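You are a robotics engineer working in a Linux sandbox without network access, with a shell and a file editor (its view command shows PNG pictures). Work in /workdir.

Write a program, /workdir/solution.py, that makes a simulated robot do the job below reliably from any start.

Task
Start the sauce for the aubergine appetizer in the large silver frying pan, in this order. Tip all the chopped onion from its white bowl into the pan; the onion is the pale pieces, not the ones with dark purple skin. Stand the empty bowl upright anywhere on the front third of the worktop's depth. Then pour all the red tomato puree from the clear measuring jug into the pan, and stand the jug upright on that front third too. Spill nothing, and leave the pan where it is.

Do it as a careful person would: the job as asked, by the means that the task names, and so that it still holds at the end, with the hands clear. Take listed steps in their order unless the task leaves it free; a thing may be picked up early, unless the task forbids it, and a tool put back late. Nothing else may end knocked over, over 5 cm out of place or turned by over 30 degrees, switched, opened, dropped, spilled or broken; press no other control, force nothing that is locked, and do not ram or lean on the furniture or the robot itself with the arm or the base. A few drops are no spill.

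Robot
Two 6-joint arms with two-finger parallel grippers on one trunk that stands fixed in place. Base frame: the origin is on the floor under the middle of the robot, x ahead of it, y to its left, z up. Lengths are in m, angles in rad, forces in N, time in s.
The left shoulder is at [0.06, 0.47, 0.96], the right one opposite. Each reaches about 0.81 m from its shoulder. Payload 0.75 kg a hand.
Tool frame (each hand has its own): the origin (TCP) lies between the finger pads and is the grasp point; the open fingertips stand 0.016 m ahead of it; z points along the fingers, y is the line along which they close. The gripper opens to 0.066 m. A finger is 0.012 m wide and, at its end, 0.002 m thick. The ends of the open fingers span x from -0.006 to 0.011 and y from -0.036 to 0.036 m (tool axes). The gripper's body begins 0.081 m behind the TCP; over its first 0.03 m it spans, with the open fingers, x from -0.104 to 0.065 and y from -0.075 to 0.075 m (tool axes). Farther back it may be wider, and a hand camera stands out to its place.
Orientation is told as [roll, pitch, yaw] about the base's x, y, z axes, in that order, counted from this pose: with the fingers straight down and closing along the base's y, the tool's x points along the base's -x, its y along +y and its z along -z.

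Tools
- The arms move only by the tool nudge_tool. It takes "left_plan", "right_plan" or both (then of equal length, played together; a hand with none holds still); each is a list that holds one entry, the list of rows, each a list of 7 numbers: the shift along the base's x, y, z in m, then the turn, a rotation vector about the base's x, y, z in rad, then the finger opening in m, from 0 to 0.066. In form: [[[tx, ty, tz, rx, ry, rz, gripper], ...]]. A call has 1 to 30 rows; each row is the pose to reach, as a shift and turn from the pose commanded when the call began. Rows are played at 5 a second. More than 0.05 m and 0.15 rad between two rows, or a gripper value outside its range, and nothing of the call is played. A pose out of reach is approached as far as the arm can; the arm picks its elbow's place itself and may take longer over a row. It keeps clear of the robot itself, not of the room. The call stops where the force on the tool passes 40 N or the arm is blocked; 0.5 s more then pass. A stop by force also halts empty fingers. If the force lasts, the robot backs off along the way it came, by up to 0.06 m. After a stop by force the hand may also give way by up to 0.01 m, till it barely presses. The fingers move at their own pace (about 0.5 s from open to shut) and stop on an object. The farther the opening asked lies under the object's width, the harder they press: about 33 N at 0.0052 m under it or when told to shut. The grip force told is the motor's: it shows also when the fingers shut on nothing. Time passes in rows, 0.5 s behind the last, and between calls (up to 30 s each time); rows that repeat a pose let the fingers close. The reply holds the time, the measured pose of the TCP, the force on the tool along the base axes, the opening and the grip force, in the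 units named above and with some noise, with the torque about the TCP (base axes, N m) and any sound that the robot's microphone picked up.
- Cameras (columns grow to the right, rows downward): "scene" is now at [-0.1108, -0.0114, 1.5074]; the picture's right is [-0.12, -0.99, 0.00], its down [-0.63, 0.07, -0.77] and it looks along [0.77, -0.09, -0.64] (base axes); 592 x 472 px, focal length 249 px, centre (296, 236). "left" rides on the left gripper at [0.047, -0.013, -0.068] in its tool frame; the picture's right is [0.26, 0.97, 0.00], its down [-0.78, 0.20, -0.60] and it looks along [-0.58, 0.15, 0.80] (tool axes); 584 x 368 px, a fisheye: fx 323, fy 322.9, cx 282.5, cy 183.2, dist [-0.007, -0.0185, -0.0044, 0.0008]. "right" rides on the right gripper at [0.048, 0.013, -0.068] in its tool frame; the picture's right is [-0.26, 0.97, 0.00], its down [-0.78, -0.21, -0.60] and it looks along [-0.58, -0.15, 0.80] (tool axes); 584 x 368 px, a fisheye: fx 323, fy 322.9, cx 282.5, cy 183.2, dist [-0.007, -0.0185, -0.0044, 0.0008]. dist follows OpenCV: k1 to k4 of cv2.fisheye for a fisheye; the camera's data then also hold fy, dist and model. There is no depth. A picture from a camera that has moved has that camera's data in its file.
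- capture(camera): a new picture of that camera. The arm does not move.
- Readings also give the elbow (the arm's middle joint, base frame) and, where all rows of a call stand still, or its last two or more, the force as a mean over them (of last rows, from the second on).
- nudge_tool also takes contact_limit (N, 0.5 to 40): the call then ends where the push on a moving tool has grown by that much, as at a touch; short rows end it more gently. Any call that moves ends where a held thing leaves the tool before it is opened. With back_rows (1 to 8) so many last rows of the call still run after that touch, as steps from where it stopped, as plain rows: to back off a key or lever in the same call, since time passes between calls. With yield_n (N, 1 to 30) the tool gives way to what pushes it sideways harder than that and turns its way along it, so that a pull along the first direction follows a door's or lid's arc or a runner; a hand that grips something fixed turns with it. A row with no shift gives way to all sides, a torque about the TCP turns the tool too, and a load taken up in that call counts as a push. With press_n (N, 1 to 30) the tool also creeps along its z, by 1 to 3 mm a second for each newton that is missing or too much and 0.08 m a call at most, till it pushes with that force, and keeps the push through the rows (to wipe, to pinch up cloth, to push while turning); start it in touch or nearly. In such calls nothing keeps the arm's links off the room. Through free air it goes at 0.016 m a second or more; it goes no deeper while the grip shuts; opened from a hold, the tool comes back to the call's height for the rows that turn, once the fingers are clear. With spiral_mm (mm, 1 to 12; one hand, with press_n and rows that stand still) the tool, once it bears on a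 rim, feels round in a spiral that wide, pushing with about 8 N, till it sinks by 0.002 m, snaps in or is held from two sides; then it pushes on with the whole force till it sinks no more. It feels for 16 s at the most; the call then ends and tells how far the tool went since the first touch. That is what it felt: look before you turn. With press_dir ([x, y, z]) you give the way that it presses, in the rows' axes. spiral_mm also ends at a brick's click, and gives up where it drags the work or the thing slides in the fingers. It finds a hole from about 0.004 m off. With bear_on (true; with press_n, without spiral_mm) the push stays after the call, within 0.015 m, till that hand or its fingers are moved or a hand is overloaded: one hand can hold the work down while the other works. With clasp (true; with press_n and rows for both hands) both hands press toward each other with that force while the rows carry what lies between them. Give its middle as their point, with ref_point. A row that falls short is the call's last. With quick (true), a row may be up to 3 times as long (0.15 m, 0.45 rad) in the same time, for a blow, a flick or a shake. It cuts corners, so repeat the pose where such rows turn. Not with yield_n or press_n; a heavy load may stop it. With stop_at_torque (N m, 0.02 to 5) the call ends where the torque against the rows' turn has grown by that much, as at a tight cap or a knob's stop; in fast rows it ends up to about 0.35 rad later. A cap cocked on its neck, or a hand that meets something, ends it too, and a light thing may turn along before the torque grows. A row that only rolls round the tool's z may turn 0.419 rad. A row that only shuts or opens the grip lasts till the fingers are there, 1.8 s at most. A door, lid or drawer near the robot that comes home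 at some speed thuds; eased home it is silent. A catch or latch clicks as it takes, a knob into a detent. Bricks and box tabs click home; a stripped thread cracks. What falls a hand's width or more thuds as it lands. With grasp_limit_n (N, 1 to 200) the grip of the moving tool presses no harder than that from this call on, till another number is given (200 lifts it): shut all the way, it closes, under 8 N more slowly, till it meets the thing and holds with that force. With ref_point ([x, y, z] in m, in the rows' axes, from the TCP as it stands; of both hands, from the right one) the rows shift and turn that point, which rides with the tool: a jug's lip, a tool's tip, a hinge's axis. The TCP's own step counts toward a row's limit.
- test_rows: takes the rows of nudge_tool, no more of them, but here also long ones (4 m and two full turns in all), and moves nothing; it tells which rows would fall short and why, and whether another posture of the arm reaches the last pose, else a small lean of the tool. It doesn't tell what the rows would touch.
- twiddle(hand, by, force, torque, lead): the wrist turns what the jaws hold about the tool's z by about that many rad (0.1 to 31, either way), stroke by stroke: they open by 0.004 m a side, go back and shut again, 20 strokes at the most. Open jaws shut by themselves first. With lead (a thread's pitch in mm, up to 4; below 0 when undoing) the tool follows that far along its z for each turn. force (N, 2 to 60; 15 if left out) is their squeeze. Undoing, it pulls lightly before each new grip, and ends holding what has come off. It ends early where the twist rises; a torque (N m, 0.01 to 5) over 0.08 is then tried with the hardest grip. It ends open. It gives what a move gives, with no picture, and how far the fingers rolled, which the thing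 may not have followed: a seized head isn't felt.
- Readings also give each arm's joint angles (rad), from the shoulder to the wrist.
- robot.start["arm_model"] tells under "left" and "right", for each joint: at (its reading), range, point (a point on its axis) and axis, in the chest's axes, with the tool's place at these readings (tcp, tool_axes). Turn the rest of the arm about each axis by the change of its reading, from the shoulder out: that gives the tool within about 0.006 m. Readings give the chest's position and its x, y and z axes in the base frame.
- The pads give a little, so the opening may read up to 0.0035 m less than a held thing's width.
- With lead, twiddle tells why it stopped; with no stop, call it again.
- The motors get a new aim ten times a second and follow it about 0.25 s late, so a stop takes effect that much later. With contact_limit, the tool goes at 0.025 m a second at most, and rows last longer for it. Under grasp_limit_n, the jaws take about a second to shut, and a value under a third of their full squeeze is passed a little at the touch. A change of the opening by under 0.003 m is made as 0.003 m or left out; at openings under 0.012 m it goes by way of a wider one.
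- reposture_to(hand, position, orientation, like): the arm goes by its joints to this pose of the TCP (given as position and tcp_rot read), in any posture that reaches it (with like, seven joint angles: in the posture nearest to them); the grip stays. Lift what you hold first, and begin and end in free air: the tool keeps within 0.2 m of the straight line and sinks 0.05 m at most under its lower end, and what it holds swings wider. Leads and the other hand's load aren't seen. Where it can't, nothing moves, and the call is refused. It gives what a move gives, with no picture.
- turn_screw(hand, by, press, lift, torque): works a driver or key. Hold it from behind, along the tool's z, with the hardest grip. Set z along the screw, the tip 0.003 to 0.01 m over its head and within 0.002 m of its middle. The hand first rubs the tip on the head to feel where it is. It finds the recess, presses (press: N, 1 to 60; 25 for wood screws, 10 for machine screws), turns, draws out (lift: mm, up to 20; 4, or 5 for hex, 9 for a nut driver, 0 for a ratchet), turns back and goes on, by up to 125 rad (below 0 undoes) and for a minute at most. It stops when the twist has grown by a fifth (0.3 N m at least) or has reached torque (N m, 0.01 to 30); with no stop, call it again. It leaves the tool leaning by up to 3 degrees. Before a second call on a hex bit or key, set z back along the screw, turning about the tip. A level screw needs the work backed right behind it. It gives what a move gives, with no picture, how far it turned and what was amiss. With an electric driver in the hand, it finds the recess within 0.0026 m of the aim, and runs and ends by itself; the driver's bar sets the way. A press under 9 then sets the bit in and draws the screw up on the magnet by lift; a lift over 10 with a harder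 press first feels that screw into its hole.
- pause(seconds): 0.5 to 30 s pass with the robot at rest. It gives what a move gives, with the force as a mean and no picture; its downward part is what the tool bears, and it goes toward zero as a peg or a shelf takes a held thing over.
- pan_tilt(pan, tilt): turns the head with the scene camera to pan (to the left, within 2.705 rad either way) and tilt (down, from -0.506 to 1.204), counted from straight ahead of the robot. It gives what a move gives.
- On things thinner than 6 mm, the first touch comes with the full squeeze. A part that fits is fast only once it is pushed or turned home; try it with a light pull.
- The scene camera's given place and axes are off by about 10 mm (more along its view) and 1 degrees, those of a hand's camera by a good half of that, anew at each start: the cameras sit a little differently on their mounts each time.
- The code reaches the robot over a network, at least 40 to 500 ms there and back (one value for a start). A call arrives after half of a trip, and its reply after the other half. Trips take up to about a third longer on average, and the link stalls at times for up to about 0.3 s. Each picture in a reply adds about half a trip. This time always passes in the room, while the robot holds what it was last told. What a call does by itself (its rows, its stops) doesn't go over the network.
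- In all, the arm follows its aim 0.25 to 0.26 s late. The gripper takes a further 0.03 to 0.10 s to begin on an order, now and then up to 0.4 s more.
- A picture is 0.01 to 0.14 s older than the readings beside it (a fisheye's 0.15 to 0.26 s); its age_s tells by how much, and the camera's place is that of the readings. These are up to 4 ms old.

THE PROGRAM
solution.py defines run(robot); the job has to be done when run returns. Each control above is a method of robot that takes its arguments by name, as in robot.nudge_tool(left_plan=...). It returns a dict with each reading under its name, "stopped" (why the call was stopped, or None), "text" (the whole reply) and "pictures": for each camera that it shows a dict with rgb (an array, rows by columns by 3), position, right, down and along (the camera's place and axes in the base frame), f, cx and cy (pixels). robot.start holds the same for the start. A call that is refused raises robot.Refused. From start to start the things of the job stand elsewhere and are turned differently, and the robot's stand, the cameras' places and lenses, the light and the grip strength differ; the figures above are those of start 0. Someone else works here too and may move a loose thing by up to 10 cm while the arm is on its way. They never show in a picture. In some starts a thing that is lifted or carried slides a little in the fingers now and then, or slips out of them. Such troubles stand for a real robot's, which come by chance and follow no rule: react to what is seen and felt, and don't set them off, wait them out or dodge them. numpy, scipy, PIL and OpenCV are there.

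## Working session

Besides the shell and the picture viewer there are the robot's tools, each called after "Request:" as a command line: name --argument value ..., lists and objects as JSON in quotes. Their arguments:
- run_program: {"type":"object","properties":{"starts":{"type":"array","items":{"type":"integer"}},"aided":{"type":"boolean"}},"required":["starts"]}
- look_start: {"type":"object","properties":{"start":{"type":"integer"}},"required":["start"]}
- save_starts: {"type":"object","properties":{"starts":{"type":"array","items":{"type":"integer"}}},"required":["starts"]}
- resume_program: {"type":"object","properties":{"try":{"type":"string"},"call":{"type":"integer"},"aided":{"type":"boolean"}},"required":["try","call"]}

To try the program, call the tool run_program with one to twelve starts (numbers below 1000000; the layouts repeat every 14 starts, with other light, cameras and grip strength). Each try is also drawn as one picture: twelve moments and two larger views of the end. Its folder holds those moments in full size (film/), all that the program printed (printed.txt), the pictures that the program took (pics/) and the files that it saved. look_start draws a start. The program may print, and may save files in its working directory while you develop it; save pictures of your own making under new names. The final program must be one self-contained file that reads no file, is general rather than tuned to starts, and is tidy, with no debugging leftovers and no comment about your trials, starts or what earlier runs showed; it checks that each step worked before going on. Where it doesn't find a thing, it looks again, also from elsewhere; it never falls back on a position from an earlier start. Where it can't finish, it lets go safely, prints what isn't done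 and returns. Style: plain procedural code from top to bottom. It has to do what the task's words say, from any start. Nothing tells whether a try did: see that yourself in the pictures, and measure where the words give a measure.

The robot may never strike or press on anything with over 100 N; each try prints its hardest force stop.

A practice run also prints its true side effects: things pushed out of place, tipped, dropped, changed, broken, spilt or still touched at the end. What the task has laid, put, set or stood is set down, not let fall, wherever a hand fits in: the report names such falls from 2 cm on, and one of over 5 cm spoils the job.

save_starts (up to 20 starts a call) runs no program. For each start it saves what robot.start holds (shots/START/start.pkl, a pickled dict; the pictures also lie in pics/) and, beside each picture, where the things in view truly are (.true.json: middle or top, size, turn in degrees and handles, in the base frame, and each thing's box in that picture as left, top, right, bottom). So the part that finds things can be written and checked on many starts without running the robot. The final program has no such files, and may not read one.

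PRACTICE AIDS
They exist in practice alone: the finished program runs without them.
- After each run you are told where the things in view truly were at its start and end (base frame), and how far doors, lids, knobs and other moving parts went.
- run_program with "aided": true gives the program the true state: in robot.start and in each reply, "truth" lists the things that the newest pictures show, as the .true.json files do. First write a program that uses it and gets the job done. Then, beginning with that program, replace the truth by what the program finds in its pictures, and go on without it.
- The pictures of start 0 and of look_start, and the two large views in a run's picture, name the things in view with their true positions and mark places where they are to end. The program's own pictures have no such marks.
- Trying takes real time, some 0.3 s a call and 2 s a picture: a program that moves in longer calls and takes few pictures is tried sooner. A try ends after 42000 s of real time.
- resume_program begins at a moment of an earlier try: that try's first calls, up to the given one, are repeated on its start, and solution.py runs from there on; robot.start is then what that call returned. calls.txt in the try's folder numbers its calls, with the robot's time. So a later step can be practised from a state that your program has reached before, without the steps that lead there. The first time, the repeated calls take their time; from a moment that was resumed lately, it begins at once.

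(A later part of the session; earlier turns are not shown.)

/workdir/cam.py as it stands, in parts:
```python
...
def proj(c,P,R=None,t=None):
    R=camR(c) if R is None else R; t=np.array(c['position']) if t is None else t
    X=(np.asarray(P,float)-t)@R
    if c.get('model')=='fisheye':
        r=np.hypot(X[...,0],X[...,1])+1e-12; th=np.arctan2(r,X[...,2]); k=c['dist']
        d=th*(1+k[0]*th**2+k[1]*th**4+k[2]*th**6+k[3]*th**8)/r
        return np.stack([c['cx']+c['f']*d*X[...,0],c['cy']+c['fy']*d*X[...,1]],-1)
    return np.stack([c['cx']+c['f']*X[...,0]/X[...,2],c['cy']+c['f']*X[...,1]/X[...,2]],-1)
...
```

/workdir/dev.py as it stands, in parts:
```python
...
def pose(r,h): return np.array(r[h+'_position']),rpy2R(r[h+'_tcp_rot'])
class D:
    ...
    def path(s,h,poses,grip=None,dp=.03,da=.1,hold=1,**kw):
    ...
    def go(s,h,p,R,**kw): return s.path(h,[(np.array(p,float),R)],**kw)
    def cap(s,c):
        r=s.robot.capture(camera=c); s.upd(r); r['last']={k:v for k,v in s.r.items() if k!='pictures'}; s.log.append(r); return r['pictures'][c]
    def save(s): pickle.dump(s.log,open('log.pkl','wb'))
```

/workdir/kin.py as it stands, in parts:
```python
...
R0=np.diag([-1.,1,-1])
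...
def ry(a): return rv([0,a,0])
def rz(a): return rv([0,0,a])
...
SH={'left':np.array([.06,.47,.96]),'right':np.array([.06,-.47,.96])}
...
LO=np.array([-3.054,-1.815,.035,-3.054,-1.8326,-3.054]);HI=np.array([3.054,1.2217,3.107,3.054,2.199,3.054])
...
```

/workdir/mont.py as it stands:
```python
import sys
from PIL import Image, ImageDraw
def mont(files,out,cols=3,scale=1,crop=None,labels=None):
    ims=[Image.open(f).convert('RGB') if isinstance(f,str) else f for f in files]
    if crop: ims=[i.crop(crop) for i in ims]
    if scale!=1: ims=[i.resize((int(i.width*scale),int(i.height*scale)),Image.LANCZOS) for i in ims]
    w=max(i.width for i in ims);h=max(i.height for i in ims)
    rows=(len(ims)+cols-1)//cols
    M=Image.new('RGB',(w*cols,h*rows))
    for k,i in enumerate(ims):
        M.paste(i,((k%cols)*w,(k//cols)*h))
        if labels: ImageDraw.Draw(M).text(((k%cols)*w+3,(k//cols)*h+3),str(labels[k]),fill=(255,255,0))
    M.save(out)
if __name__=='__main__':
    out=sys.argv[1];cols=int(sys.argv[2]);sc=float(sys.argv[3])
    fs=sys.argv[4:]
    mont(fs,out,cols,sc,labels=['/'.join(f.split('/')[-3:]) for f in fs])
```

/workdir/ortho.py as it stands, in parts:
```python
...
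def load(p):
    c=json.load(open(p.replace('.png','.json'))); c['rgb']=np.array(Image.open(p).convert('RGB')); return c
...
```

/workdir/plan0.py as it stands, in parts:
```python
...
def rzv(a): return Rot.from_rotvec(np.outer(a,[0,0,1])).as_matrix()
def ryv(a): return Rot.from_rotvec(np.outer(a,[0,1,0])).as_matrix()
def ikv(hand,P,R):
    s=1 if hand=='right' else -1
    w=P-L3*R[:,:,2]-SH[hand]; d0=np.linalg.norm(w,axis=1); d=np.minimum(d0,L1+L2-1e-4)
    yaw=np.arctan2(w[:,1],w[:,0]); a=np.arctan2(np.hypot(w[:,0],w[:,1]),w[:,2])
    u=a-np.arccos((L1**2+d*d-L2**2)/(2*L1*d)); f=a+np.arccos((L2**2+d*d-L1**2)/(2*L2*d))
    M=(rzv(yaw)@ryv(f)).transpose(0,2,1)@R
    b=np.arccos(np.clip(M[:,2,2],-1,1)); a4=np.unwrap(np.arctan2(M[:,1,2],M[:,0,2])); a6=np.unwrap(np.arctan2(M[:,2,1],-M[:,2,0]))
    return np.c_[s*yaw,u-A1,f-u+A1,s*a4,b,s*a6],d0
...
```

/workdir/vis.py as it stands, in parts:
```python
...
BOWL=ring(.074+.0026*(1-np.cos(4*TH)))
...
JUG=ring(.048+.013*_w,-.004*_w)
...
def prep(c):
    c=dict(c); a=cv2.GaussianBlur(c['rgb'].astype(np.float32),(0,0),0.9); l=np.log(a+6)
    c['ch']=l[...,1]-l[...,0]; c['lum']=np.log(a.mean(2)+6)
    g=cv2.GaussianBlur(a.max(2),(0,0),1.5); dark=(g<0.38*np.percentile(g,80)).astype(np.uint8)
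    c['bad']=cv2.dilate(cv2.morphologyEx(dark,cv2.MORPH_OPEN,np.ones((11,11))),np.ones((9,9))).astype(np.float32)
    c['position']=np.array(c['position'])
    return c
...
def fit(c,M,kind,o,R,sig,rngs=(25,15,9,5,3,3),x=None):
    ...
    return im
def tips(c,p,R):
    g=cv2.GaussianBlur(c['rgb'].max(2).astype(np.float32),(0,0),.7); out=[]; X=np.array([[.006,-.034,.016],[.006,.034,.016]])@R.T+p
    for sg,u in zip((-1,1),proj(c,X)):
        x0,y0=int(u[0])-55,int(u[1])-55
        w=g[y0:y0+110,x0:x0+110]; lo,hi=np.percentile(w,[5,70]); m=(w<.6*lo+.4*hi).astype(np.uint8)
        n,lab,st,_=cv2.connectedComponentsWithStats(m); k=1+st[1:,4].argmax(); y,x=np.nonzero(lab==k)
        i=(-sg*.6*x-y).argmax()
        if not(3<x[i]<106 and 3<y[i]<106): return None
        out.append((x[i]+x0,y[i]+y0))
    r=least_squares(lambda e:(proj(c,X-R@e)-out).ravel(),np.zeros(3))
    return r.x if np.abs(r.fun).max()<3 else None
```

```bash
cd /workdir; head -22 runs/005_start2/printed.txt | cut -c1-170; python3 mont.py v/a.png 4 .75 runs/005_start2/fit{01,02,03,04,05,07,08,09,10,11,13,15}.png
```

```text
t3.3 left [0.285 0.453 1.175] err [5. 3. 5.] [-0.7  0.3  0.1] F [11.0, -2.2, 8.5] q [ 0.07 -0.36  1.55  0.01  1.96  0.07] w 0.066 0.0 
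t6.8 right [ 0.297 -0.502  1.173] err [-3. -2.  3.] [ 0.7  0.7 -0.1] F [-1.5, 1.5, -0.3] q [-0.14 -0.32  1.52  0.01  1.96 -0.14] w 0.066 0.0 
t9.2 left [0.347 0.31  1.046] err [-2.  3.  8.] [-1.   0.4  0.2] F [-2.3, 1.9, 4.1] q [ 0.5  -0.1   1.74  0.02  1.51 -0.  ] w 0.066 0.1 
  LOOK 1 [0.462  0.2466 0.9378] [   3.7   -1.1 -119. ] 89 96 tips None in hand [-131.2    0.7  108.3]
t11.8 left [0.415 0.348 1.022] err [-0.  2. -0.] [-0.7  1.4 -0.4] F [13.5, -2.8, 5.3] q [ 0.15 -0.14  1.92  0.39  1.07 -0.45] w 0.066 0.0 
  LOOK 2 [0.4473 0.2506 0.9275] [   3.9    0.3 -122.3] 85 90 tips None in hand [-26.7 -45.3 128.7]
t14.4 left [0.399 0.359 1.004] err [-1.  2.  0.] [-0.7  1.4 -1.1] F [13.5, -0.3, 2.3] q [ 0.02 -0.32  2.33  0.94  0.7  -1.06] w 0.066 0.1 
  LOOK 3 [0.4382 0.2422 0.9208] [   3.7   -0.2 -122.2] 67 74 tips None in hand [  6.7 -54.7 138.2]
t16.5 left [0.433 0.324 0.96 ] err [-8.  5.  1.] [-0.8  1.  -0.9] F [-13.8, 4.6, 1.0] q [ 0.15 -0.12  2.31  1.2   0.5  -1.28] w 0.066 0.0 
  LOOK 4 [0.4372 0.2392 0.9267] [   3.4   -0.7 -124.5] 69 82 tips None in hand [  3.2 -58.8  69.6]
t19.1 left [0.471 0.301 0.921] err [-5.  5.  2.] [-0.6  1.  -0.7] F [-13.0, 5.2, 2.5] q [ 0.19  0.1   2.2   1.42  0.47 -1.53] w 0.04 0.2 
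  LOOK 5 [0.4407 0.2371 0.9281] [   3.    -1.5 -124.7] 38 69 tips None in hand [ -0.5 -69.5  15.3]
t21.7 left [0.472 0.299 0.924] err [-4.  3.  5.] [-1.8  1.1  0. ] F [-10.2, 0.7, 5.2] q [ 0.19  0.1   2.2   1.44  0.48 -1.52] w 0.0034 33.1 
  TRUE {'centre': [0.454, 0.243, 0.896], 'yaw': 144.0, 'tilt': 2, 'foot_top_z': [0.857, 0.935]}
  LOOK 6 [0.4383 0.2345 0.9309] [   0.9   -1.1 -125.2] 25 49 tips None in hand [  3.5 -72.2  13.9]
t25.1 left [0.472 0.3   0.98 ] err [ -4.   4. -19.] [ 0.5  2.8 -1.3] F [-0.8, -1.0, -14.4] q [ 0.19 -0.01  2.09  0.97  0.57 -1.03] w 0.0034 33.0 
  TRUE {'centre': [0.45, 0.245, 0.948], 'yaw': 141.0, 'tilt': 3, 'foot_top_z': [0.91, 0.987]}
  LOOK 7 [0.4385 0.2344 0.9986] [   1.5   -1.3 -125.1] 2 41 tips None in hand [ -7.4 -75.9   6.9]
t29.6 right [ 0.482 -0.425  1.061] err [-3. -4.  2.] [ 0.8  1.5 -0.3] F [-16.0, -2.7, -7.1] q [ 0.1   0.24  1.25  0.02  1.68 -1.09] w 0.066 0.0 
  LOOK 8 [ 0.522  -0.327   0.9803] [ 1.5  1.  83.6] 116 120 tips None in hand [-105.5   -3.7   81.1]
t32.5 right [ 0.505 -0.469  1.021] err [-2. -2.  4.] [0.3 1.  0.3] F [-5.4, 2.7, 1.0] q [-0.23  0.33  1.35  0.54  1.57 -1.72] w 0.066 0.0 
  LOOK 9 [ 0.5233 -0.3226  0.9845] [ 1.   2.8 76.4] 101 120 tips None in hand [-107.    -3.9  108. ]
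```

View /workdir/v/a.png

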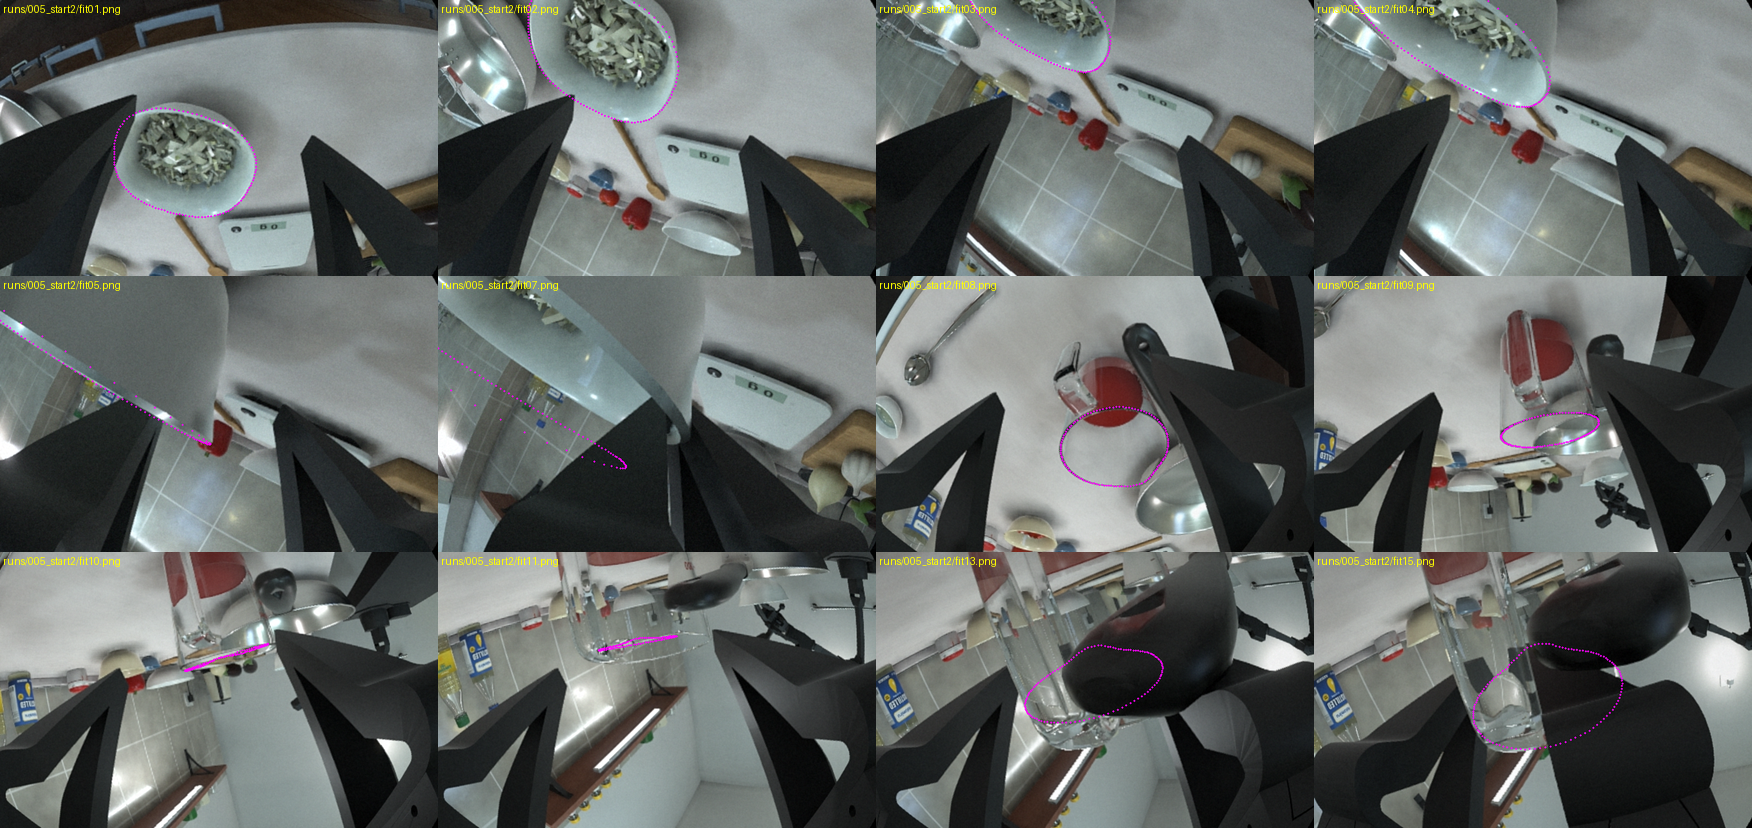

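```bash
cd /workdir; sed -i 's/    return r.x if np.abs(r.fun).max()<3 else None/    if DEBUG: print(out,r.fun.round(1),(r.x*1000).round(1))\n    return r.x if np.abs(r.fun).max()<3 else None/; s/^TH=np/DEBUG=False\nTH=np/' vis.py; python3 - <<'E'
import vis,pickle
from vis import *
from dev import pose
vis.DEBUG=True
L=[r for r in pickle.load(open('runs/005_start2/log.pkl','rb')) if r['pictures']]
for r in L:
    for h,c in r['pictures'].items():
        if h!='scene' and r['last'][h+'_grip_width']>.065:
            p,R=pose(r['last'],h); print(h,((c['position']-p)@R*1000).round(1),proj(c,np.array([[.006,-.034,.016],[.006,.034,.016]])@R.T+p).round().ravel(),end=' '); tips(c,p,R); print()
E
```

```text
left [ 47.8 -13.  -68.7] [176. 108. 391. 158.] 
left [ 48.  -13.  -68.6] [176. 108. 391. 158.] 
left [ 47.4 -13.5 -68.7] [178. 106. 392. 157.] 
left [ 47.6 -13.1 -68.4] [176. 106. 391. 157.] 
right [ 48.2  12.  -67.9] [176. 159. 392. 109.] [(np.int64(159), np.int64(156)), (np.int64(342), np.int64(65))] [ -6.8 -21.    3.9  19.1] [ -5.7  11.  -11.9]

right [ 48.6  12.9 -68.9] [176. 159. 389. 109.] [(np.int64(159), np.int64(156)), (np.int64(373), np.int64(83))] [-2.9 -9.6  1.7  8.8] [-6.6  3.8  0.9]

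right [ 48.2  12.5 -69.3] [176. 156. 390. 106.] [(np.int64(159), np.int64(155)), (np.int64(368), np.int64(104))] [ 0.1  0.3 -0.  -0.2] [-1.6  6.2 -1.1]

right [ 47.7  12.3 -69. ] [177. 155. 391. 105.] [(np.int64(159), np.int64(155)), (np.int64(422), np.int64(71))] [ -3.2 -10.4   1.6   9.8] [-12.7  -4.7  16.3]

right [ 47.7  12.1 -69. ] [177. 156. 391. 105.] 
```

```bash
cd /workdir; python3 - <<'E'
import re
s=open('vis.py').read()
s=s[:s.index('def tips(')]+'''FINGER=np.array([[.0125,.0445,-.009],[.006,.034,.016],[-.006,.033,.016],[-.0135,.033,-.009]])
def tips(c,p,R,show=None):
    g=cv2.GaussianBlur(np.minimum(c['rgb'].mean(2),130).astype(np.float32),(0,0),.7); g=np.log(g+15)
    e=np.zeros(3); corner=np.array([FINGER[1]*[1,sg,1] for sg in(-1,1)])@R.T+p
    for reach in (50,6):
        out=[]; q=[]
        for sg in(-1,1):
            u=proj(c,(FINGER*[1,sg,1])@R.T+p-R@e); du=np.arange(-reach,reach+.1,1 if reach>9 else .5); D=np.stack(np.meshgrid(du,du),-1); sc=[]
            for a,b in zip(u[:-1],u[1:]):
                t=(b-a)/np.linalg.norm(b-a); n=np.array([t[1],-t[0]]); n*=np.sign(n@((a+b)/2-u.mean(0)))
                P=(a+np.linspace(.1,.9,8)[:,None]*(b-a))[:,None,None]+D
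                S=lambda X:map_coordinates(g,[X[...,1],X[...,0]],order=1,mode='nearest')
                sc.append(np.clip(S(P+1.5*n)-S(P-1.5*n),-.5,1).mean(0))
            sc=np.array(sc); k=np.unravel_index(sc.sum(0).argmax(),D.shape[:2]); out.append(u[1]+D[k]); q.append(sc[:,k[0],k[1]])
            if show is not None and reach<9: cv2.polylines(show,[np.round(u+D[k]).astype(np.int32)],False,(255,0,255),1)
        r=least_squares(lambda e:(proj(c,corner-R@e)-out).ravel(),e); e=r.x
    if DEBUG: print(np.round(out).ravel(),np.round(q,2).ravel(),np.abs(r.fun).max().round(1),(r.x*1000).round(1))
    return e if np.abs(r.fun).max()<3 and np.min(q)>.15 else None
'''
open('vis.py','w').write(s)
E
python3 - <<'E'
import vis,pickle
from vis import *
from dev import pose
from mont import *
vis.DEBUG=True; ims=[]
L=[r for r in pickle.load(open('runs/005_start2/log.pkl','rb')) if r['pictures']]
for r in L:
    for h,c in r['pictures'].items():
        if h!='scene' and r['last'][h+'_grip_width']>.065:
            p,R=pose(r['last'],h); im=c['rgb'].copy(); print(h,end=' '); tips(c,p,R,im); ims.append(Image.fromarray(im[60:280,100:480]))
mont([ims[1],ims[4]],'v/a.png',2,2)
vis.DEBUG=False; E=[]
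for s in range(14):
    d=pickle.load(open(f'shots/{s}/start.pkl','rb'))
    for h in('left','right'):
        e=tips(d['pictures'][h],*pose(d,h))
        if e is not None: E.append(e)
E=np.array(E)*1000; print(len(E),E.mean(0),E.std(0))
E
```

```text
left [180. 125. 423. 171.] [0.23 0.63 0.   0.   0.7  0.74] 5.5 [-3.2 -4.9 13. ]
left [180. 126. 422. 171.] [0.31 0.63 0.03 0.05 0.58 0.52] 6.0 [-3.2 -4.8 13. ]
left [180. 126. 416. 181.] [0.22 0.56 0.03 0.49 0.67 0.04] 0.3 [-0.5 -4.2 12.2]
left [181. 126. 416. 181.] [ 0.37  0.6   0.    0.57  0.7  -0.02] 0.3 [-0.6 -4.8 12. ]
right [158. 156. 393. 109.] [0.66 0.75 0.   0.56 0.02 0.3 ] 4.6 [-4.5  1.6  7. ]
right [158. 156. 393. 110.] [ 0.7   0.73 -0.01  0.46  0.02  0.36] 5.3 [-4.7  1.   7.9]
right [158. 156. 367. 104.] [ 0.46  0.47 -0.    0.53  0.56  0.11] 0.3 [-1.6  6.6 -1.2]
right [158. 156. 367. 103.] [0.55 0.66 0.   0.75 0.56 0.  ] 0.4 [-1.4  7.1 -1.3]
right [143. 188. 412. 134.] [0.01 0.54 0.07 0.03 0.03 0.39] 3.4 [-3.7  1.6 22.7]
0 nan nan<stdin>:18: RuntimeWarning: Mean of empty slice.
numpy/_core/_methods.py:144: RuntimeWarning: invalid value encountered in scalar divide
  ret = ret.dtype.type(ret / rcount)
numpy/_core/_methods.py:222: RuntimeWarning: Degrees of freedom <= 0 for slice
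  ret = _var(a, axis=axis, dtype=dtype, out=out, ddof=ddof,
numpy/_core/_methods.py:180: RuntimeWarning: invalid value encountered in divide
  arrmean = um.true_divide(arrmean, div, out=arrmean,
numpy/_core/_methods.py:214: RuntimeWarning: invalid value encountered in scalar divide
  ret = ret.dtype.type(ret / rcount)
```

View /workdir/v/a.png

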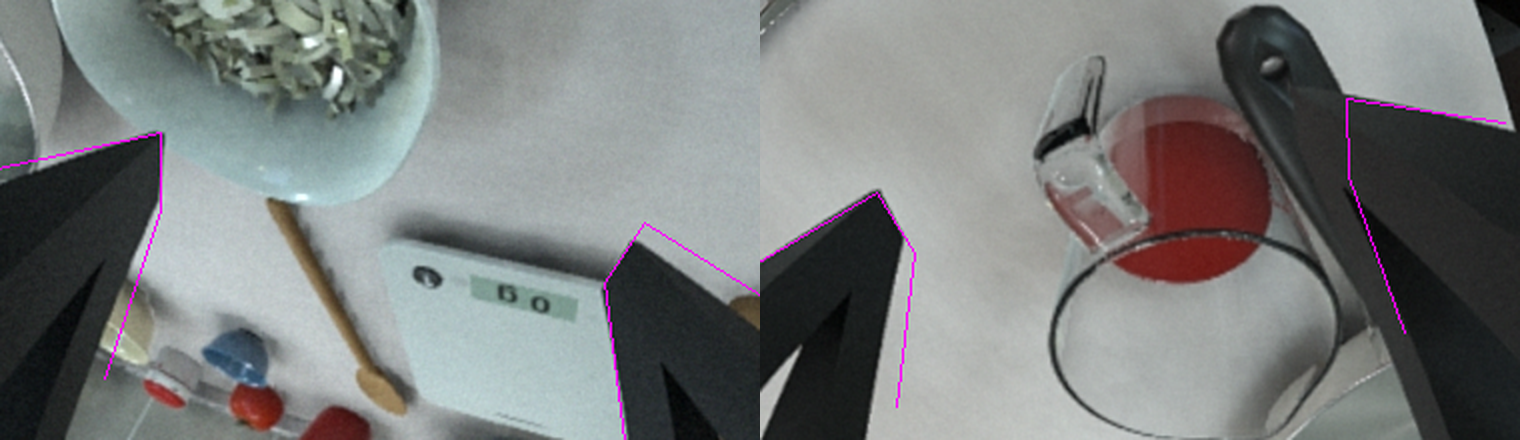

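```bash
cd /workdir; cat > t5.py <<'E'
import vis,pickle
from vis import *
from dev import pose
from scipy.optimize import minimize
L=[r for r in pickle.load(open('runs/005_start2/log.pkl','rb')) if r['pictures']]
S=[(c,*pose(r['last'],h),h) for r in L for h,c in r['pictures'].items() if h!='scene' and r['last'][h+'_grip_width']>.065]
S=[S[k] for k in(0,1,2,6,7)]
def F(s): return np.array([[.0045+s[0],.034+s[1],-.009],[.0045,.034,.016],[.0045-s[2],.033,.016],[.0045-s[2]-s[3],.033,-.009]])
G=[np.log(cv2.GaussianBlur(np.minimum(c['rgb'].mean(2),130).astype(np.float32),(0,0),1.2)+15) for c,*_ in S]
def cost(x):
    tot=0
    for g,(c,p,R,h) in zip(G,S):
        e=x[4:7] if h=='left' else x[7:10]
        for sg in(-1,1):
            u=proj(c,(F(x)*[1,sg,1])@R.T+p-R@e)
            for a,b in zip(u[:-1],u[1:]):
                t=(b-a)/np.linalg.norm(b-a); n=np.array([t[1],-t[0]]); n*=np.sign(n@((a+b)/2-u.mean(0))); P=a+np.linspace(.1,.9,12)[:,None]*(b-a)
                f=lambda X:map_coordinates(g,[X[:,1],X[:,0]],order=1,mode='nearest'); tot-=(f(P+2*n)-f(P-2*n)).mean()
    return tot
x=np.array([.0065,.0105,.009,.008,-.002,-.0045,.012,-.003,.0066,-.001])
r=minimize(lambda y:cost(x+y/1000),np.zeros(10),method='Powell'); x=x+r.x/1000; print(r.fun,(x*1000).round(1)); vis.FINGER=F(x); print(F(x).round(4).tolist())
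vis.DEBUG=True
for c,p,R,h in S: tips(c,p,R)
vis.DEBUG=False; E=[]
for s in range(14):
    d=pickle.load(open(f'shots/{s}/start.pkl','rb'))
    for h in('left','right'):
        e=tips(d['pictures'][h],*pose(d,h))
        if e is not None: E.append(e)
E=np.array(E)*1000; print(len(E),E.mean(0),E.std(0))
E
python3 t5.py
```

```text
-19.339731 [ 6.5  7.2  8.6  5.8 -3.  -4.1 12.7 -3.6  6.6 -1. ]
[[0.011, 0.0412, -0.009], [0.0045, 0.034, 0.016], [-0.0041, 0.033, 0.016], [-0.0099, 0.033, -0.009]]
[180. 124. 416. 180.] [1.   0.67 0.32 0.89 0.83 0.97] 0.6 [-2.9 -4.4 12.2]
[179. 124. 416. 180.] [0.97 0.59 0.46 0.74 0.7  0.79] 0.1 [-3.2 -4.2 12.4]
[180. 124. 417. 180.] [0.74 0.52 0.43 0.75 0.83 0.39] 0.4 [-2.7 -4.1 12.5]
[158. 155. 367. 102.] [0.54 0.64 0.75 0.65 0.56 0.23] 0.6 [-3.7  6.4 -1. ]
[158. 155. 367. 102.] [0.62 0.69 0.8  0.85 0.59 0.17] 0.6 [-3.2  7.  -1.4]
18 [-2.69492054 -0.51450582 -1.1560528 ] [5.09443594 3.76170359 6.72943076]
```

```bash
cd /workdir; sed -i 's/^FINGER=.*/FINGER=np.array([[.013,.0412,-.009],[.0065,.034,.016],[-.0021,.033,.016],[-.0079,.033,-.009]])/' vis.py; cat > t6.py <<'E'
import vis,pickle
from vis import *
from dev import pose
SIG=np.array([.02,.02,.012,.06,.06,.15])
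cal={'left':np.array([-.001,-.0043,.0124]),'right':np.array([-.0015,.0066,-.0012])}
for run in('003','005'):
  last=None
  for r in pickle.load(open(f'runs/{run}_start2/log.pkl','rb')):
    if 'left_position' in r: last=r
    for h,c in r['pictures'].items():
        if h=='scene' or last[h+'_grip_width']<.03: continue
        p,Rt=pose(last,h); c=prep(c); c['position']=c['position']+Rt@cal[h]
        ot,Rtrue,M,kind=(np.array([.459,.237,.928]),rz(np.radians(153)),BOWL,'edge') if h=='left' else (np.array([.515,-.321,.979]),rz(np.pi/2),JUG,'line')
        o,R,g,v=fit(c,M,kind,ot,Rtrue,SIG)
        if g<.75*v: continue
        Q=Rtrue@R.T; pt=ot+Q@(p-o)
        print(h,np.round(np.delete(last[h+'_joint angles'],2),2),g,v,'rot',np.degrees(Rot.from_matrix(Q).as_rotvec()).round(1),'dp',((pt-p)*1000).round(1),'raw',((o-ot)*1000).round())
E
python3 t6.py | sort -s -k1,1
```

```text
left [ 0.62 -0.18  1.64  0.01  1.68  0.32] 112 120 rot [-3.2  1.3  1.6] dp [-3.2 -2.8 -0.8] raw [6. 8. 2.]
left [0.57 0.03 1.67 0.01 1.44 0.27] 84 93 rot [-3.7  1.6  1.1] dp [-2.1  1.   1.3] raw [ 4.  3. -1.]
left [0.49 0.21 1.51 0.01 1.43 0.19] 97 102 rot [-3.3  0.6  2.3] dp [-3.1 -1.2  0.2] raw [ 3.  4. -2.]
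left [ 0.39  0.19  1.63  0.02  1.36 -0.82] 88 90 rot [-3.8  0.1  3.9] dp [-2.8 -0.6 -0.2] raw [-3.  1. -5.]
left [ 0.31  0.24  1.59  0.02  1.34 -1.26] 85 92 rot [-4.1 -0.2  3.4] dp [-0.9  0.6  0.1] raw [-5.  2. -7.]
left [ 0.24  0.24  1.61  0.02  1.33 -1.33] 49 58 rot [-4.1 -6.2 12.2] dp [ -7.5 -20.6 -15.5] raw [-18.  22.   8.]
left [ 0.5  -0.1   1.74  0.02  1.51 -0.  ] 87 96 rot [-3.9  1.   1.6] dp [-1.5 -0.4 -0.7] raw [ 1.  5. -2.]
left [ 0.15 -0.14  1.92  0.39  1.07 -0.45] 88 90 rot [-3.9 -0.5  5.2] dp [-1.  -1.7  2.5] raw [-10.   5. -10.]
left [ 0.02 -0.32  2.33  0.94  0.7  -1.06] 66 74 rot [-3.5  0.   5.6] dp [2.  6.1 6.6] raw [-15.  -6. -14.]
right [ 0.36 -0.12  1.56  0.01  1.7   0.36] 100 103 rot [0.3 0.1 3.1] dp [4.  3.8 3.2] raw [ -2. -12.  -3.]
right [0.27 0.09 1.53 0.01 1.54 0.07] 87 88 rot [-0.6 -0.4  0.7] dp [-0.4  7.   0.5] raw [ 0. -7. -1.]
right [0.23 0.29 1.31 0.02 1.55 0.03] 71 76 rot [0.1 0.9 5.1] dp [2.9 1.1 0.2] raw [ 1. -3.  0.]
right [ 0.1   0.28  1.43  0.02  1.48 -1.1 ] 101 111 rot [-1.1 -1.7 -2.5] dp [-9.3  4.5 -1.3] raw [ 5. -3.  2.]
right [ 0.01  0.35  1.35  0.01  1.47 -1.56] 60 61 rot [ 1.2 -2.6 -0. ] dp [-6.3  2.7 -6.3] raw [ 6. -3.  3.]
right [-0.08  0.38  1.4   0.01  1.39 -1.65] 0 0 rot [0. 0. 0.] dp [0. 0. 0.] raw [0. 0. 0.]
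right [ 0.1   0.24  1.25  0.02  1.68 -1.09] 118 120 rot [-1.4 -1.   6.2] dp [ 8.2  0.9 -0.7] raw [ 1. -2.  3.]
right [-0.23  0.33  1.35  0.54  1.57 -1.72] 102 120 rot [-0.9 -2.8  6.9] dp [14.4  0.2 -5.5] raw [ 2. -0.  8.]
```

```bash
cd /workdir; cat > plan1.py <<'E'
from plan0 import *
def box(xs,ys,zs): return [[x,y,z] for x in xs for y in ys for z in zs]
HULL=np.array(box((-.03,.03),(-.075,0,.075),(-.081,-.111))+box((-.112,-.065),(-.025,.025),(-.1,-.145))+box((.056,),(-.02,.02),(-.062,))+box((-.04,.04),(-.04,.04),(-.16,-.22))+box((-.028,.03),(-.03,.03),(-.055,)))
def jgrasp(ga): return np.array([-.068,0,-.023]),ry(-(np.pi/2-np.radians(ga)))@R0
def pourposes(L,lip,phi,delta,ths,zs):
    Ro=rzv(phi+0*ths)@ryv(ths)@rzv(-delta+0*ths); return np.c_[L[0]+0*ths,L[1]+0*ths,zs]-Ro@lip,Ro
if __name__=='__main__':
  for pan in [(.45,-.05),(.5,0),(.55,0)]:
    pan=np.array(pan); print(pan)
    for ga in (0,10):
      for dl in (0,15,-15,25,-25,35,-35,45,-45):
        g,G=jgrasp(ga); ths=np.radians(np.linspace(0,125,14)); best=None
        for phi in range(0,240,5):
            toS=SH['right'][:2]-pan; toS/=np.linalg.norm(toS); ph=np.radians(phi)
            L=pan+.035*toS-.02*np.array([np.cos(ph),np.sin(ph)])
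            Po,Ro=pourposes(L,np.array([.061,0,-.004]),ph,np.radians(dl),ths,np.interp(np.degrees(ths),[0,50,80,125],[1.07,1.0,.945,.94]))
            q,d=ikv('right',Po+Ro@g,Ro@G); lim=np.minimum(q-LO,HI-q)[:,[0,1,3,4,5]].min()
            if lim>.1 and (best is None or d.max()<best[0]): best=(d.max().round(3),phi,lim.round(2),q[:,4].min().round(2),int(np.degrees(ths[d.argmax()])))
        print('  gamma',ga,'delta',dl,best)
E
python3 plan1.py | sed 's/np.float64//g'
```

```text
[ 0.45 -0.05]
  gamma 0 delta 0 None
  gamma 0 delta 15 ((0.557), 130, (0.36), (1.42), 125)
  gamma 0 delta -15 None
  gamma 0 delta 25 ((0.502), 130, (0.51), (1.1), 125)
  gamma 0 delta -25 None
  gamma 0 delta 35 ((0.446), 130, (0.66), (0.79), 125)
  gamma 0 delta -35 ((0.568), 0, (0.4), (0.35), 125)
  gamma 0 delta 45 ((0.388), 130, (0.76), (0.48), 125)
  gamma 0 delta -45 ((0.565), 10, (0.2), (0.4), 125)
  gamma 10 delta 0 None
  gamma 10 delta 15 ((0.559), 130, (0.41), (1.43), 125)
  gamma 10 delta -15 None
  gamma 10 delta 25 ((0.505), 130, (0.58), (1.11), 125)
  gamma 10 delta -25 None
  gamma 10 delta 35 ((0.449), 130, (0.75), (0.81), 125)
  gamma 10 delta -35 ((0.584), 0, (0.24), (0.39), 125)
  gamma 10 delta 45 ((0.393), 130, (0.92), (0.51), 125)
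  gamma 10 delta -45 ((0.542), 0, (0.2), (0.04), 125)
[0.5 0. ]
  gamma 0 delta 0 None
  gamma 0 delta 15 ((0.617), 130, (0.21), (1.68), 125)
  gamma 0 delta -15 None
  gamma 0 delta 25 ((0.562), 130, (0.51), (1.21), 125)
  gamma 0 delta -25 ((0.673), 0, (0.12), (0.62), 125)
  gamma 0 delta 35 ((0.504), 130, (0.7), (0.86), 125)
  gamma 0 delta -35 ((0.63), 0, (0.21), (0.3), 125)
  gamma 0 delta 45 ((0.448), 130, (0.85), (0.52), 125)
  gamma 0 delta -45 ((0.626), 10, (0.16), (0.36), 125)
  gamma 10 delta 0 None
  gamma 10 delta 15 ((0.619), 130, (0.2), (1.71), 125)
  gamma 10 delta -15 None
  gamma 10 delta 25 ((0.564), 130, (0.55), (1.23), 125)
  gamma 10 delta -25 None
  gamma 10 delta 35 ((0.508), 130, (0.74), (0.88), 125)
  gamma 10 delta -35 ((0.647), 0, (0.15), (0.34), 125)
  gamma 10 delta 45 ((0.452), 130, (0.91), (0.55), 125)
  gamma 10 delta -45 ((0.647), 10, (0.12), (0.34), 125)
[0.55 0.  ]
  gamma 0 delta 0 None
  gamma 0 delta 15 ((0.667), 120, (0.25), (1.62), 125)
  gamma 0 delta -15 None
  gamma 0 delta 25 ((0.595), 130, (0.29), (1.33), 38)
  gamma 0 delta -25 ((0.714), 0, (0.12), (0.53), 125)
  gamma 0 delta 35 ((0.538), 130, (0.54), (0.92), 38)
  gamma 0 delta -35 ((0.672), 0, (0.19), (0.22), 125)
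  gamma 0 delta 45 ((0.482), 130, (0.72), (0.56), 38)
  gamma 0 delta -45 ((0.649), 5, (0.11), (0.29), 125)
  gamma 10 delta 0 None
  gamma 10 delta 15 ((0.672), 120, (0.21), (1.62), 125)
  gamma 10 delta -15 None
  gamma 10 delta 25 ((0.598), 130, (0.31), (1.34), 28)
  gamma 10 delta -25 None
  gamma 10 delta 35 ((0.542), 130, (0.58), (0.94), 28)
  gamma 10 delta -35 ((0.69), 0, (0.14), (0.23), 125)
  gamma 10 delta 45 ((0.487), 130, (0.77), (0.59), 28)
  gamma 10 delta -45 ((0.67), 5, (0.11), (0.27), 125)
```

```bash
cd /workdir; cat >> dev.py <<'E'
    def settle(s,h,p,R,n=2,tol=.003):
        for _ in range(n):
            pm,Rm=pose(s.r,h)
            if np.linalg.norm(p-pm)<tol: break
            s.go(h,s.cmd[h][0]+(p-pm),R@Rm.T@s.cmd[h][1],dp=.01)
    def rel(s,h,poses,**kw):
        pm,Rm=pose(s.r,h); dp=s.cmd[h][0]-pm
        return s.path(h,[(p+dp,R) for p,R in poses],**kw)
E
cat > solution.py <<'E'
import sys; sys.path.insert(0,'/workdir')
from dev import *
from vis import *
from plan1 import *
from PIL import Image
SIG=np.array([.02,.02,.012,.06,.06,.15])
def run(robot):
    d=D(robot); T=d.T; cal={'left':np.array([-.001,-.0043,.0124]),'right':np.array([-.0015,.0066,-.0012])}; k=[0]
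    def tr(n): d.cap('scene'); print('  TRUE',{k:v for k,v in T[n].items() if k in('centre','tilt','yaw','foot_top_z')})
    pan=np.array(T['frying pan']['centre'][:2])+[0,.1025]
    d.go('left',[.3,.3,1.1],R0); d.go('right',[.3,-.5,1.17],R0)
    d.go('left',[pan[0]+.06,pan[1]+.2,.99],rz(-1.7)@ry(-.7)@R0)
    robot.pan_tilt(pan=-.15,tilt=.72)
    o=np.array(T['tomato jug']['centre'])+[0,.011,.059]; R=rz(np.pi/2)
    g,G=jgrasp(5)
    d.go('right',o+R@[-.13,0,.06],R@G)
    d.go('right',o+R@(g+[-.045,0,0]),R@G,grip=.05); d.settle('right',o+R@(g+[-.045,0,0]),R@G)
    d.rel('right',[(o+R@g,R@G)],dp=.012); d.settle('right',o+R@g,R@G); d.cap('right')
    d.go('right',*d.cmd['right'],grip=0,hold=4); tr('tomato jug'); d.cap('right')
    d.go('right',d.cmd['right'][0]+[0.01,0,.06],d.cmd['right'][1],dp=.008); tr('tomato jug'); d.cap('right')
    d.go('right',d.cmd['right'][0]+[0.0,0,.08],d.cmd['right'][1],dp=.012); tr('tomato jug'); d.cap('right')
    ths=np.radians(np.arange(0,131,5.)); ph=np.radians(130); toS=SH['right'][:2]-pan; toS/=np.linalg.norm(toS)
    L=pan+.02*toS-.02*np.array([np.cos(ph),np.sin(ph)])
    Po,Ro=pourposes(L,np.array([.061,0,-.004]),ph,np.radians(30),ths,np.interp(np.degrees(ths),[0,30,50,80,130],[1.10,1.07,1.02,.97,.955])+.015)
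    P=list(zip(Po+Ro@g,Ro@G))
    d.path('right',P[:1],dp=.02); tr('tomato jug')
    for a,b in((1,11),(11,14),(14,16),(16,18),(18,20),(20,23),(23,27)):
        d.path('right',P[a:b],da=.03); tr('tomato jug'); d.cap('left')
    robot.pause(seconds=4); tr('tomato jug'); d.cap('left')
    d.path('right',P[::-1],da=.09); tr('tomato jug'); d.cap('left'); d.cap('right')
    d.save()
E
```

```text
(no output)
```

Request:
run_program --starts '[2]' --aided true

```text
start 2: the program ran to its end; ended at 80 s after 50 calls; force stops 0; side effects: tomato jug is still touched; picture: runs/006_start2/film.png
truly, at the start (base frame, m): onion bowl middle [0.459, 0.237, 0.895], turned 153.0 degrees; frying pan middle [0.45, -0.153, 0.905], turned -90.0 degrees; worktop top [0.482, 0.214, 0.86], turned -90.0 degrees; tomato jug middle [0.515, -0.332, 0.92], turned -90.0 degrees
truly, at the end (base frame, m): onion bowl middle [0.459, 0.237, 0.895], turned 153.0 degrees; frying pan middle [0.45, -0.153, 0.905], turned -90.0 degrees; worktop top [0.482, 0.214, 0.86], turned -90.0 degrees; tomato jug middle [0.461, -0.153, 1.063], turned -80.0 degrees; kitchen scale tare button middle [0.649, 0.27, 0.879], slid to -0.0 (shut 0.0, open 0.002); kitchen scale middle [0.735, 0.325, 0.869], turned -90.0 degrees; wooden spoon middle [0.77, 0.185, 0.868], turned 6.0 degrees; salt cellar middle [0.865, 0.055, 0.879], turned -90.0 degrees; garlic bulb middle [0.69, 0.49, 0.908], turned -90.0 degrees; top narrow drawer middle [0.55, -0.42, 0.735], slid to 0.0 (shut 0.0, open 0.38); tablespoon middle [0.65, -0.5, 0.869], turned 0.0 degrees; pepper bowl middle [0.845, -0.1, 0.89], turned -60.0 degrees
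truly, parts that move: kitchen scale tare button slides from 0 (shut) to 2 (open) mm: -0 at the start, -0 to -0 on the way, -0 at the end; oven temperature knob turns from 0 (shut) to 250 (open) degrees: 0 at the start, 0 to 0 on the way, 0 at the end; top narrow drawer slides from 0 (shut) to 380 (open) mm: 0 at the start, 0 to 0 on the way, 0 at the end; oven mode knob turns from 0 (shut) to 120 (open) degrees: 0 at the start, 0 to 0 on the way, 0 at the end; second narrow drawer slides from 0 (shut) to 380 (open) mm: 0 at the start, 0 to 0 on the way, 0 at the end
'yaw': -92.0, 'tilt': 1, 'foot_top_z': [0.988, 1.111]}
t36.5 right [ 0.474 -0.21   1.078] err [  3.  -3. -18.] [-0.8  2.8  1.3] F [17.2, 0.5, -5.1] q [ 0.14  0.43  1.52  1.46  1.59 -1.9 ] w 0.0171 32.5 
  TRUE {'centre': [0.463, -0.154, 1.045], 'yaw': -80.0, 'tilt': 1, 'foot_top_z': [0.984, 1.106]}
t43.7 right [ 0.459 -0.19   1.089] err [  4.  -2. -19.] [-1.6  3.6  0.8] F [21.4, 6.3, 3.5] q [ 0.35  0.22  1.36  0.71  1.32 -1.79] w 0.0171 32.7 
t44.7 right [ 0.459 -0.19   1.089] err [  4.  -2. -19.] [-1.7  3.6  0.8] F [20.1, 6.6, 0.5] q [ 0.35  0.22  1.36  0.7   1.32 -1.79] w 0.0171 32.9 
  TRUE {'centre': [0.473, -0.164, 1.034], 'yaw': -90.0, 'tilt': 51, 'foot_top_z': [0.929, 1.139]}
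t48.3 right [ 0.444 -0.173  1.084] err [  3.  -2. -19.] [-2.   3.9  0.6] F [12.7, 5.2, 0.3] q [ 0.5   0.16  1.39  0.42  1.22 -1.7 ] w 0.0171 32.9 
  TRUE {'centre': [0.467, -0.157, 1.029], 'yaw': -101.0, 'tilt': 66, 'foot_top_z': [0.925, 1.133]}
t51.4 right [ 0.433 -0.159  1.078] err [  3.  -1. -18.] [-2.3  3.6  0.7] F [18.0, 11.0, 3.4] q [ 0.62  0.14  1.41  0.2   1.16 -1.6 ] w 0.0171 33.5 
  TRUE {'centre': [0.461, -0.149, 1.026], 'yaw': -113.0, 'tilt': 76, 'foot_top_z': [0.927, 1.125]}
t54.4 right [ 0.42  -0.144  1.076] err [  1.  -1. -17.] [-2.1  3.3  0.2] F [7.5, 6.5, -2.0] q [ 0.74  0.13  1.42 -0.03  1.13 -1.47] w 0.0169 32.5 
  TRUE {'centre': [0.453, -0.139, 1.027], 'yaw': -129.0, 'tilt': 86, 'foot_top_z': [0.936, 1.118]}
t57.4 right [ 0.404 -0.132  1.086] err [-1. -3. -8.] [-1.4  2.6  0.2] F [-5.9, -8.3, -9.3] q [ 0.87  0.13  1.41 -0.25  1.17 -1.36] w 0.0169 33.2 
  TRUE {'centre': [0.443, -0.13, 1.042], 'yaw': -146.0, 'tilt': 95, 'foot_top_z': [0.95, 1.134]}
t61.0 right [ 0.384 -0.11   1.085] err [-3. -4. -2.] [-0.9  2.3 -0.1] F [-7.3, -15.6, -8.6] q [ 1.05  0.18  1.39 -0.56  1.26 -1.21] w 0.0169 33.2 
  TRUE {'centre': [0.428, -0.115, 1.05], 'yaw': -168.0, 'tilt': 110, 'foot_top_z': [0.948, 1.152]}
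t65.3 right [ 0.361 -0.082  1.066] err [-2. -4. -2.] [-0.8  2.1 -0.4] F [-4.4, -16.9, -5.9] q [ 1.23  0.32  1.37 -0.9   1.4  -1.08] w 0.0169 33.1 
  TRUE {'centre': [0.411, -0.093, 1.045], 'yaw': 173.0, 'tilt': 130, 'foot_top_z': [0.94, 1.149]}
  TRUE {'centre': [0.411, -0.092, 1.045], 'yaw': 174.0, 'tilt': 130, 'foot_top_z': [0.94, 1.15]}
t78.1 right [ 0.47  -0.21   1.096] err [-1. -2.  0.] [-0.7  0.5  1. ] F [2.2, 1.5, 3.8] q [ 0.14  0.39  1.51  1.46  1.58 -1.9 ] w 0.0169 33.4 
  TRUE {'centre': [0.461, -0.153, 1.063], 'yaw': -80.0, 'tilt': 2, 'foot_top_z': [1.0, 1.126]}
```

```bash
cd /workdir; sed -n 7,22p runs/006_start2/printed.txt | cut -c1-150; python3 - <<'E'
from mont import *
import glob
f=sorted(glob.glob('runs/006_start2/pics/*_left.png'))[1:]
ims=[Image.open(x).convert('RGB').point(lambda v:255*(v/255)**.7).rotate(180) for x in f]
g=sorted(glob.glob('runs/006_start2/pics/*_right.png'))[1:]
ims+=[Image.open(g[k]).convert('RGB').point(lambda v:255*(v/255)**.7).rotate(180) for k in (0,3,4)]
mont(ims,'v/a.png',4,.7)
E
```

```text
t22.0 right [ 0.516 -0.389  0.946] err [ -2.  -4. -10.] [0.9 1.9 1.1] F [7.0, -1.2, -3.9] q [-0.25  0.71  1.53  1.34  1.74 -2.24] w 0.0499 0.0 
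t23.4 right [ 0.514 -0.388  0.954] err [ -2.  -3. -12.] [0.8 2.7 1.2] F [17.2, -5.5, -7.8] q [-0.25  0.68  1.56  1.34  1.71 -2.25] w 0.0499 0.1 
t26.0 right [ 0.514 -0.388  0.954] err [ -3.  -3. -12.] [0.7 3.1 1.2] F [5.1, -0.8, 0.6] q [-0.25  0.67  1.56  1.34  1.71 -2.25] w 0.0173 32.9 
  TRUE {'centre': [0.513, -0.332, 0.921], 'yaw': -91.0, 'tilt': 1, 'foot_top_z': [0.859, 0.982]}
t29.5 right [ 0.525 -0.39   1.002] err [ -2.  -5. -23.] [0.3 3.9 1.1] F [0.2, -0.1, -12.3] q [-0.25  0.61  1.48  1.36  1.74 -2.09] w 0.0171 33.3 
  TRUE {'centre': [0.525, -0.334, 0.969], 'yaw': -91.0, 'tilt': 1, 'foot_top_z': [0.907, 1.031]}
t32.7 right [ 0.53  -0.39   1.081] err [  3.  -5. -24.] [0.3 3.9 0.9] F [1.0, -0.5, -10.9] q [-0.25  0.51  1.37  1.4   1.78 -1.87] w 0.0171 32.6 
  TRUE {'centre': [0.531, -0.334, 1.049], 'yaw': -92.0, 'tilt': 1, 'foot_top_z': [0.988, 1.111]}
t36.5 right [ 0.474 -0.21   1.078] err [  3.  -3. -18.] [-0.8  2.8  1.3] F [17.2, 0.5, -5.1] q [ 0.14  0.43  1.52  1.46  1.59 -1.9 ] w 0.0171 32.5 
  TRUE {'centre': [0.463, -0.154, 1.045], 'yaw': -80.0, 'tilt': 1, 'foot_top_z': [0.984, 1.106]}
t43.7 right [ 0.459 -0.19   1.089] err [  4.  -2. -19.] [-1.6  3.6  0.8] F [21.4, 6.3, 3.5] q [ 0.35  0.22  1.36  0.71  1.32 -1.79] w 0.0171 32.7 
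t44.7 right [ 0.459 -0.19   1.089] err [  4.  -2. -19.] [-1.7  3.6  0.8] F [20.1, 6.6, 0.5] q [ 0.35  0.22  1.36  0.7   1.32 -1.79] w 0.0171 32.9 
  TRUE {'centre': [0.473, -0.164, 1.034], 'yaw': -90.0, 'tilt': 51, 'foot_top_z': [0.929, 1.139]}
t48.3 right [ 0.444 -0.173  1.084] err [  3.  -2. -19.] [-2.   3.9  0.6] F [12.7, 5.2, 0.3] q [ 0.5   0.16  1.39  0.42  1.22 -1.7 ] w 0.0171 32.9 
  TRUE {'centre': [0.467, -0.157, 1.029], 'yaw': -101.0, 'tilt': 66, 'foot_top_z': [0.925, 1.133]}
t51.4 right [ 0.433 -0.159  1.078] err [  3.  -1. -18.] [-2.3  3.6  0.7] F [18.0, 11.0, 3.4] q [ 0.62  0.14  1.41  0.2   1.16 -1.6 ] w 0.0171 33.5 
```

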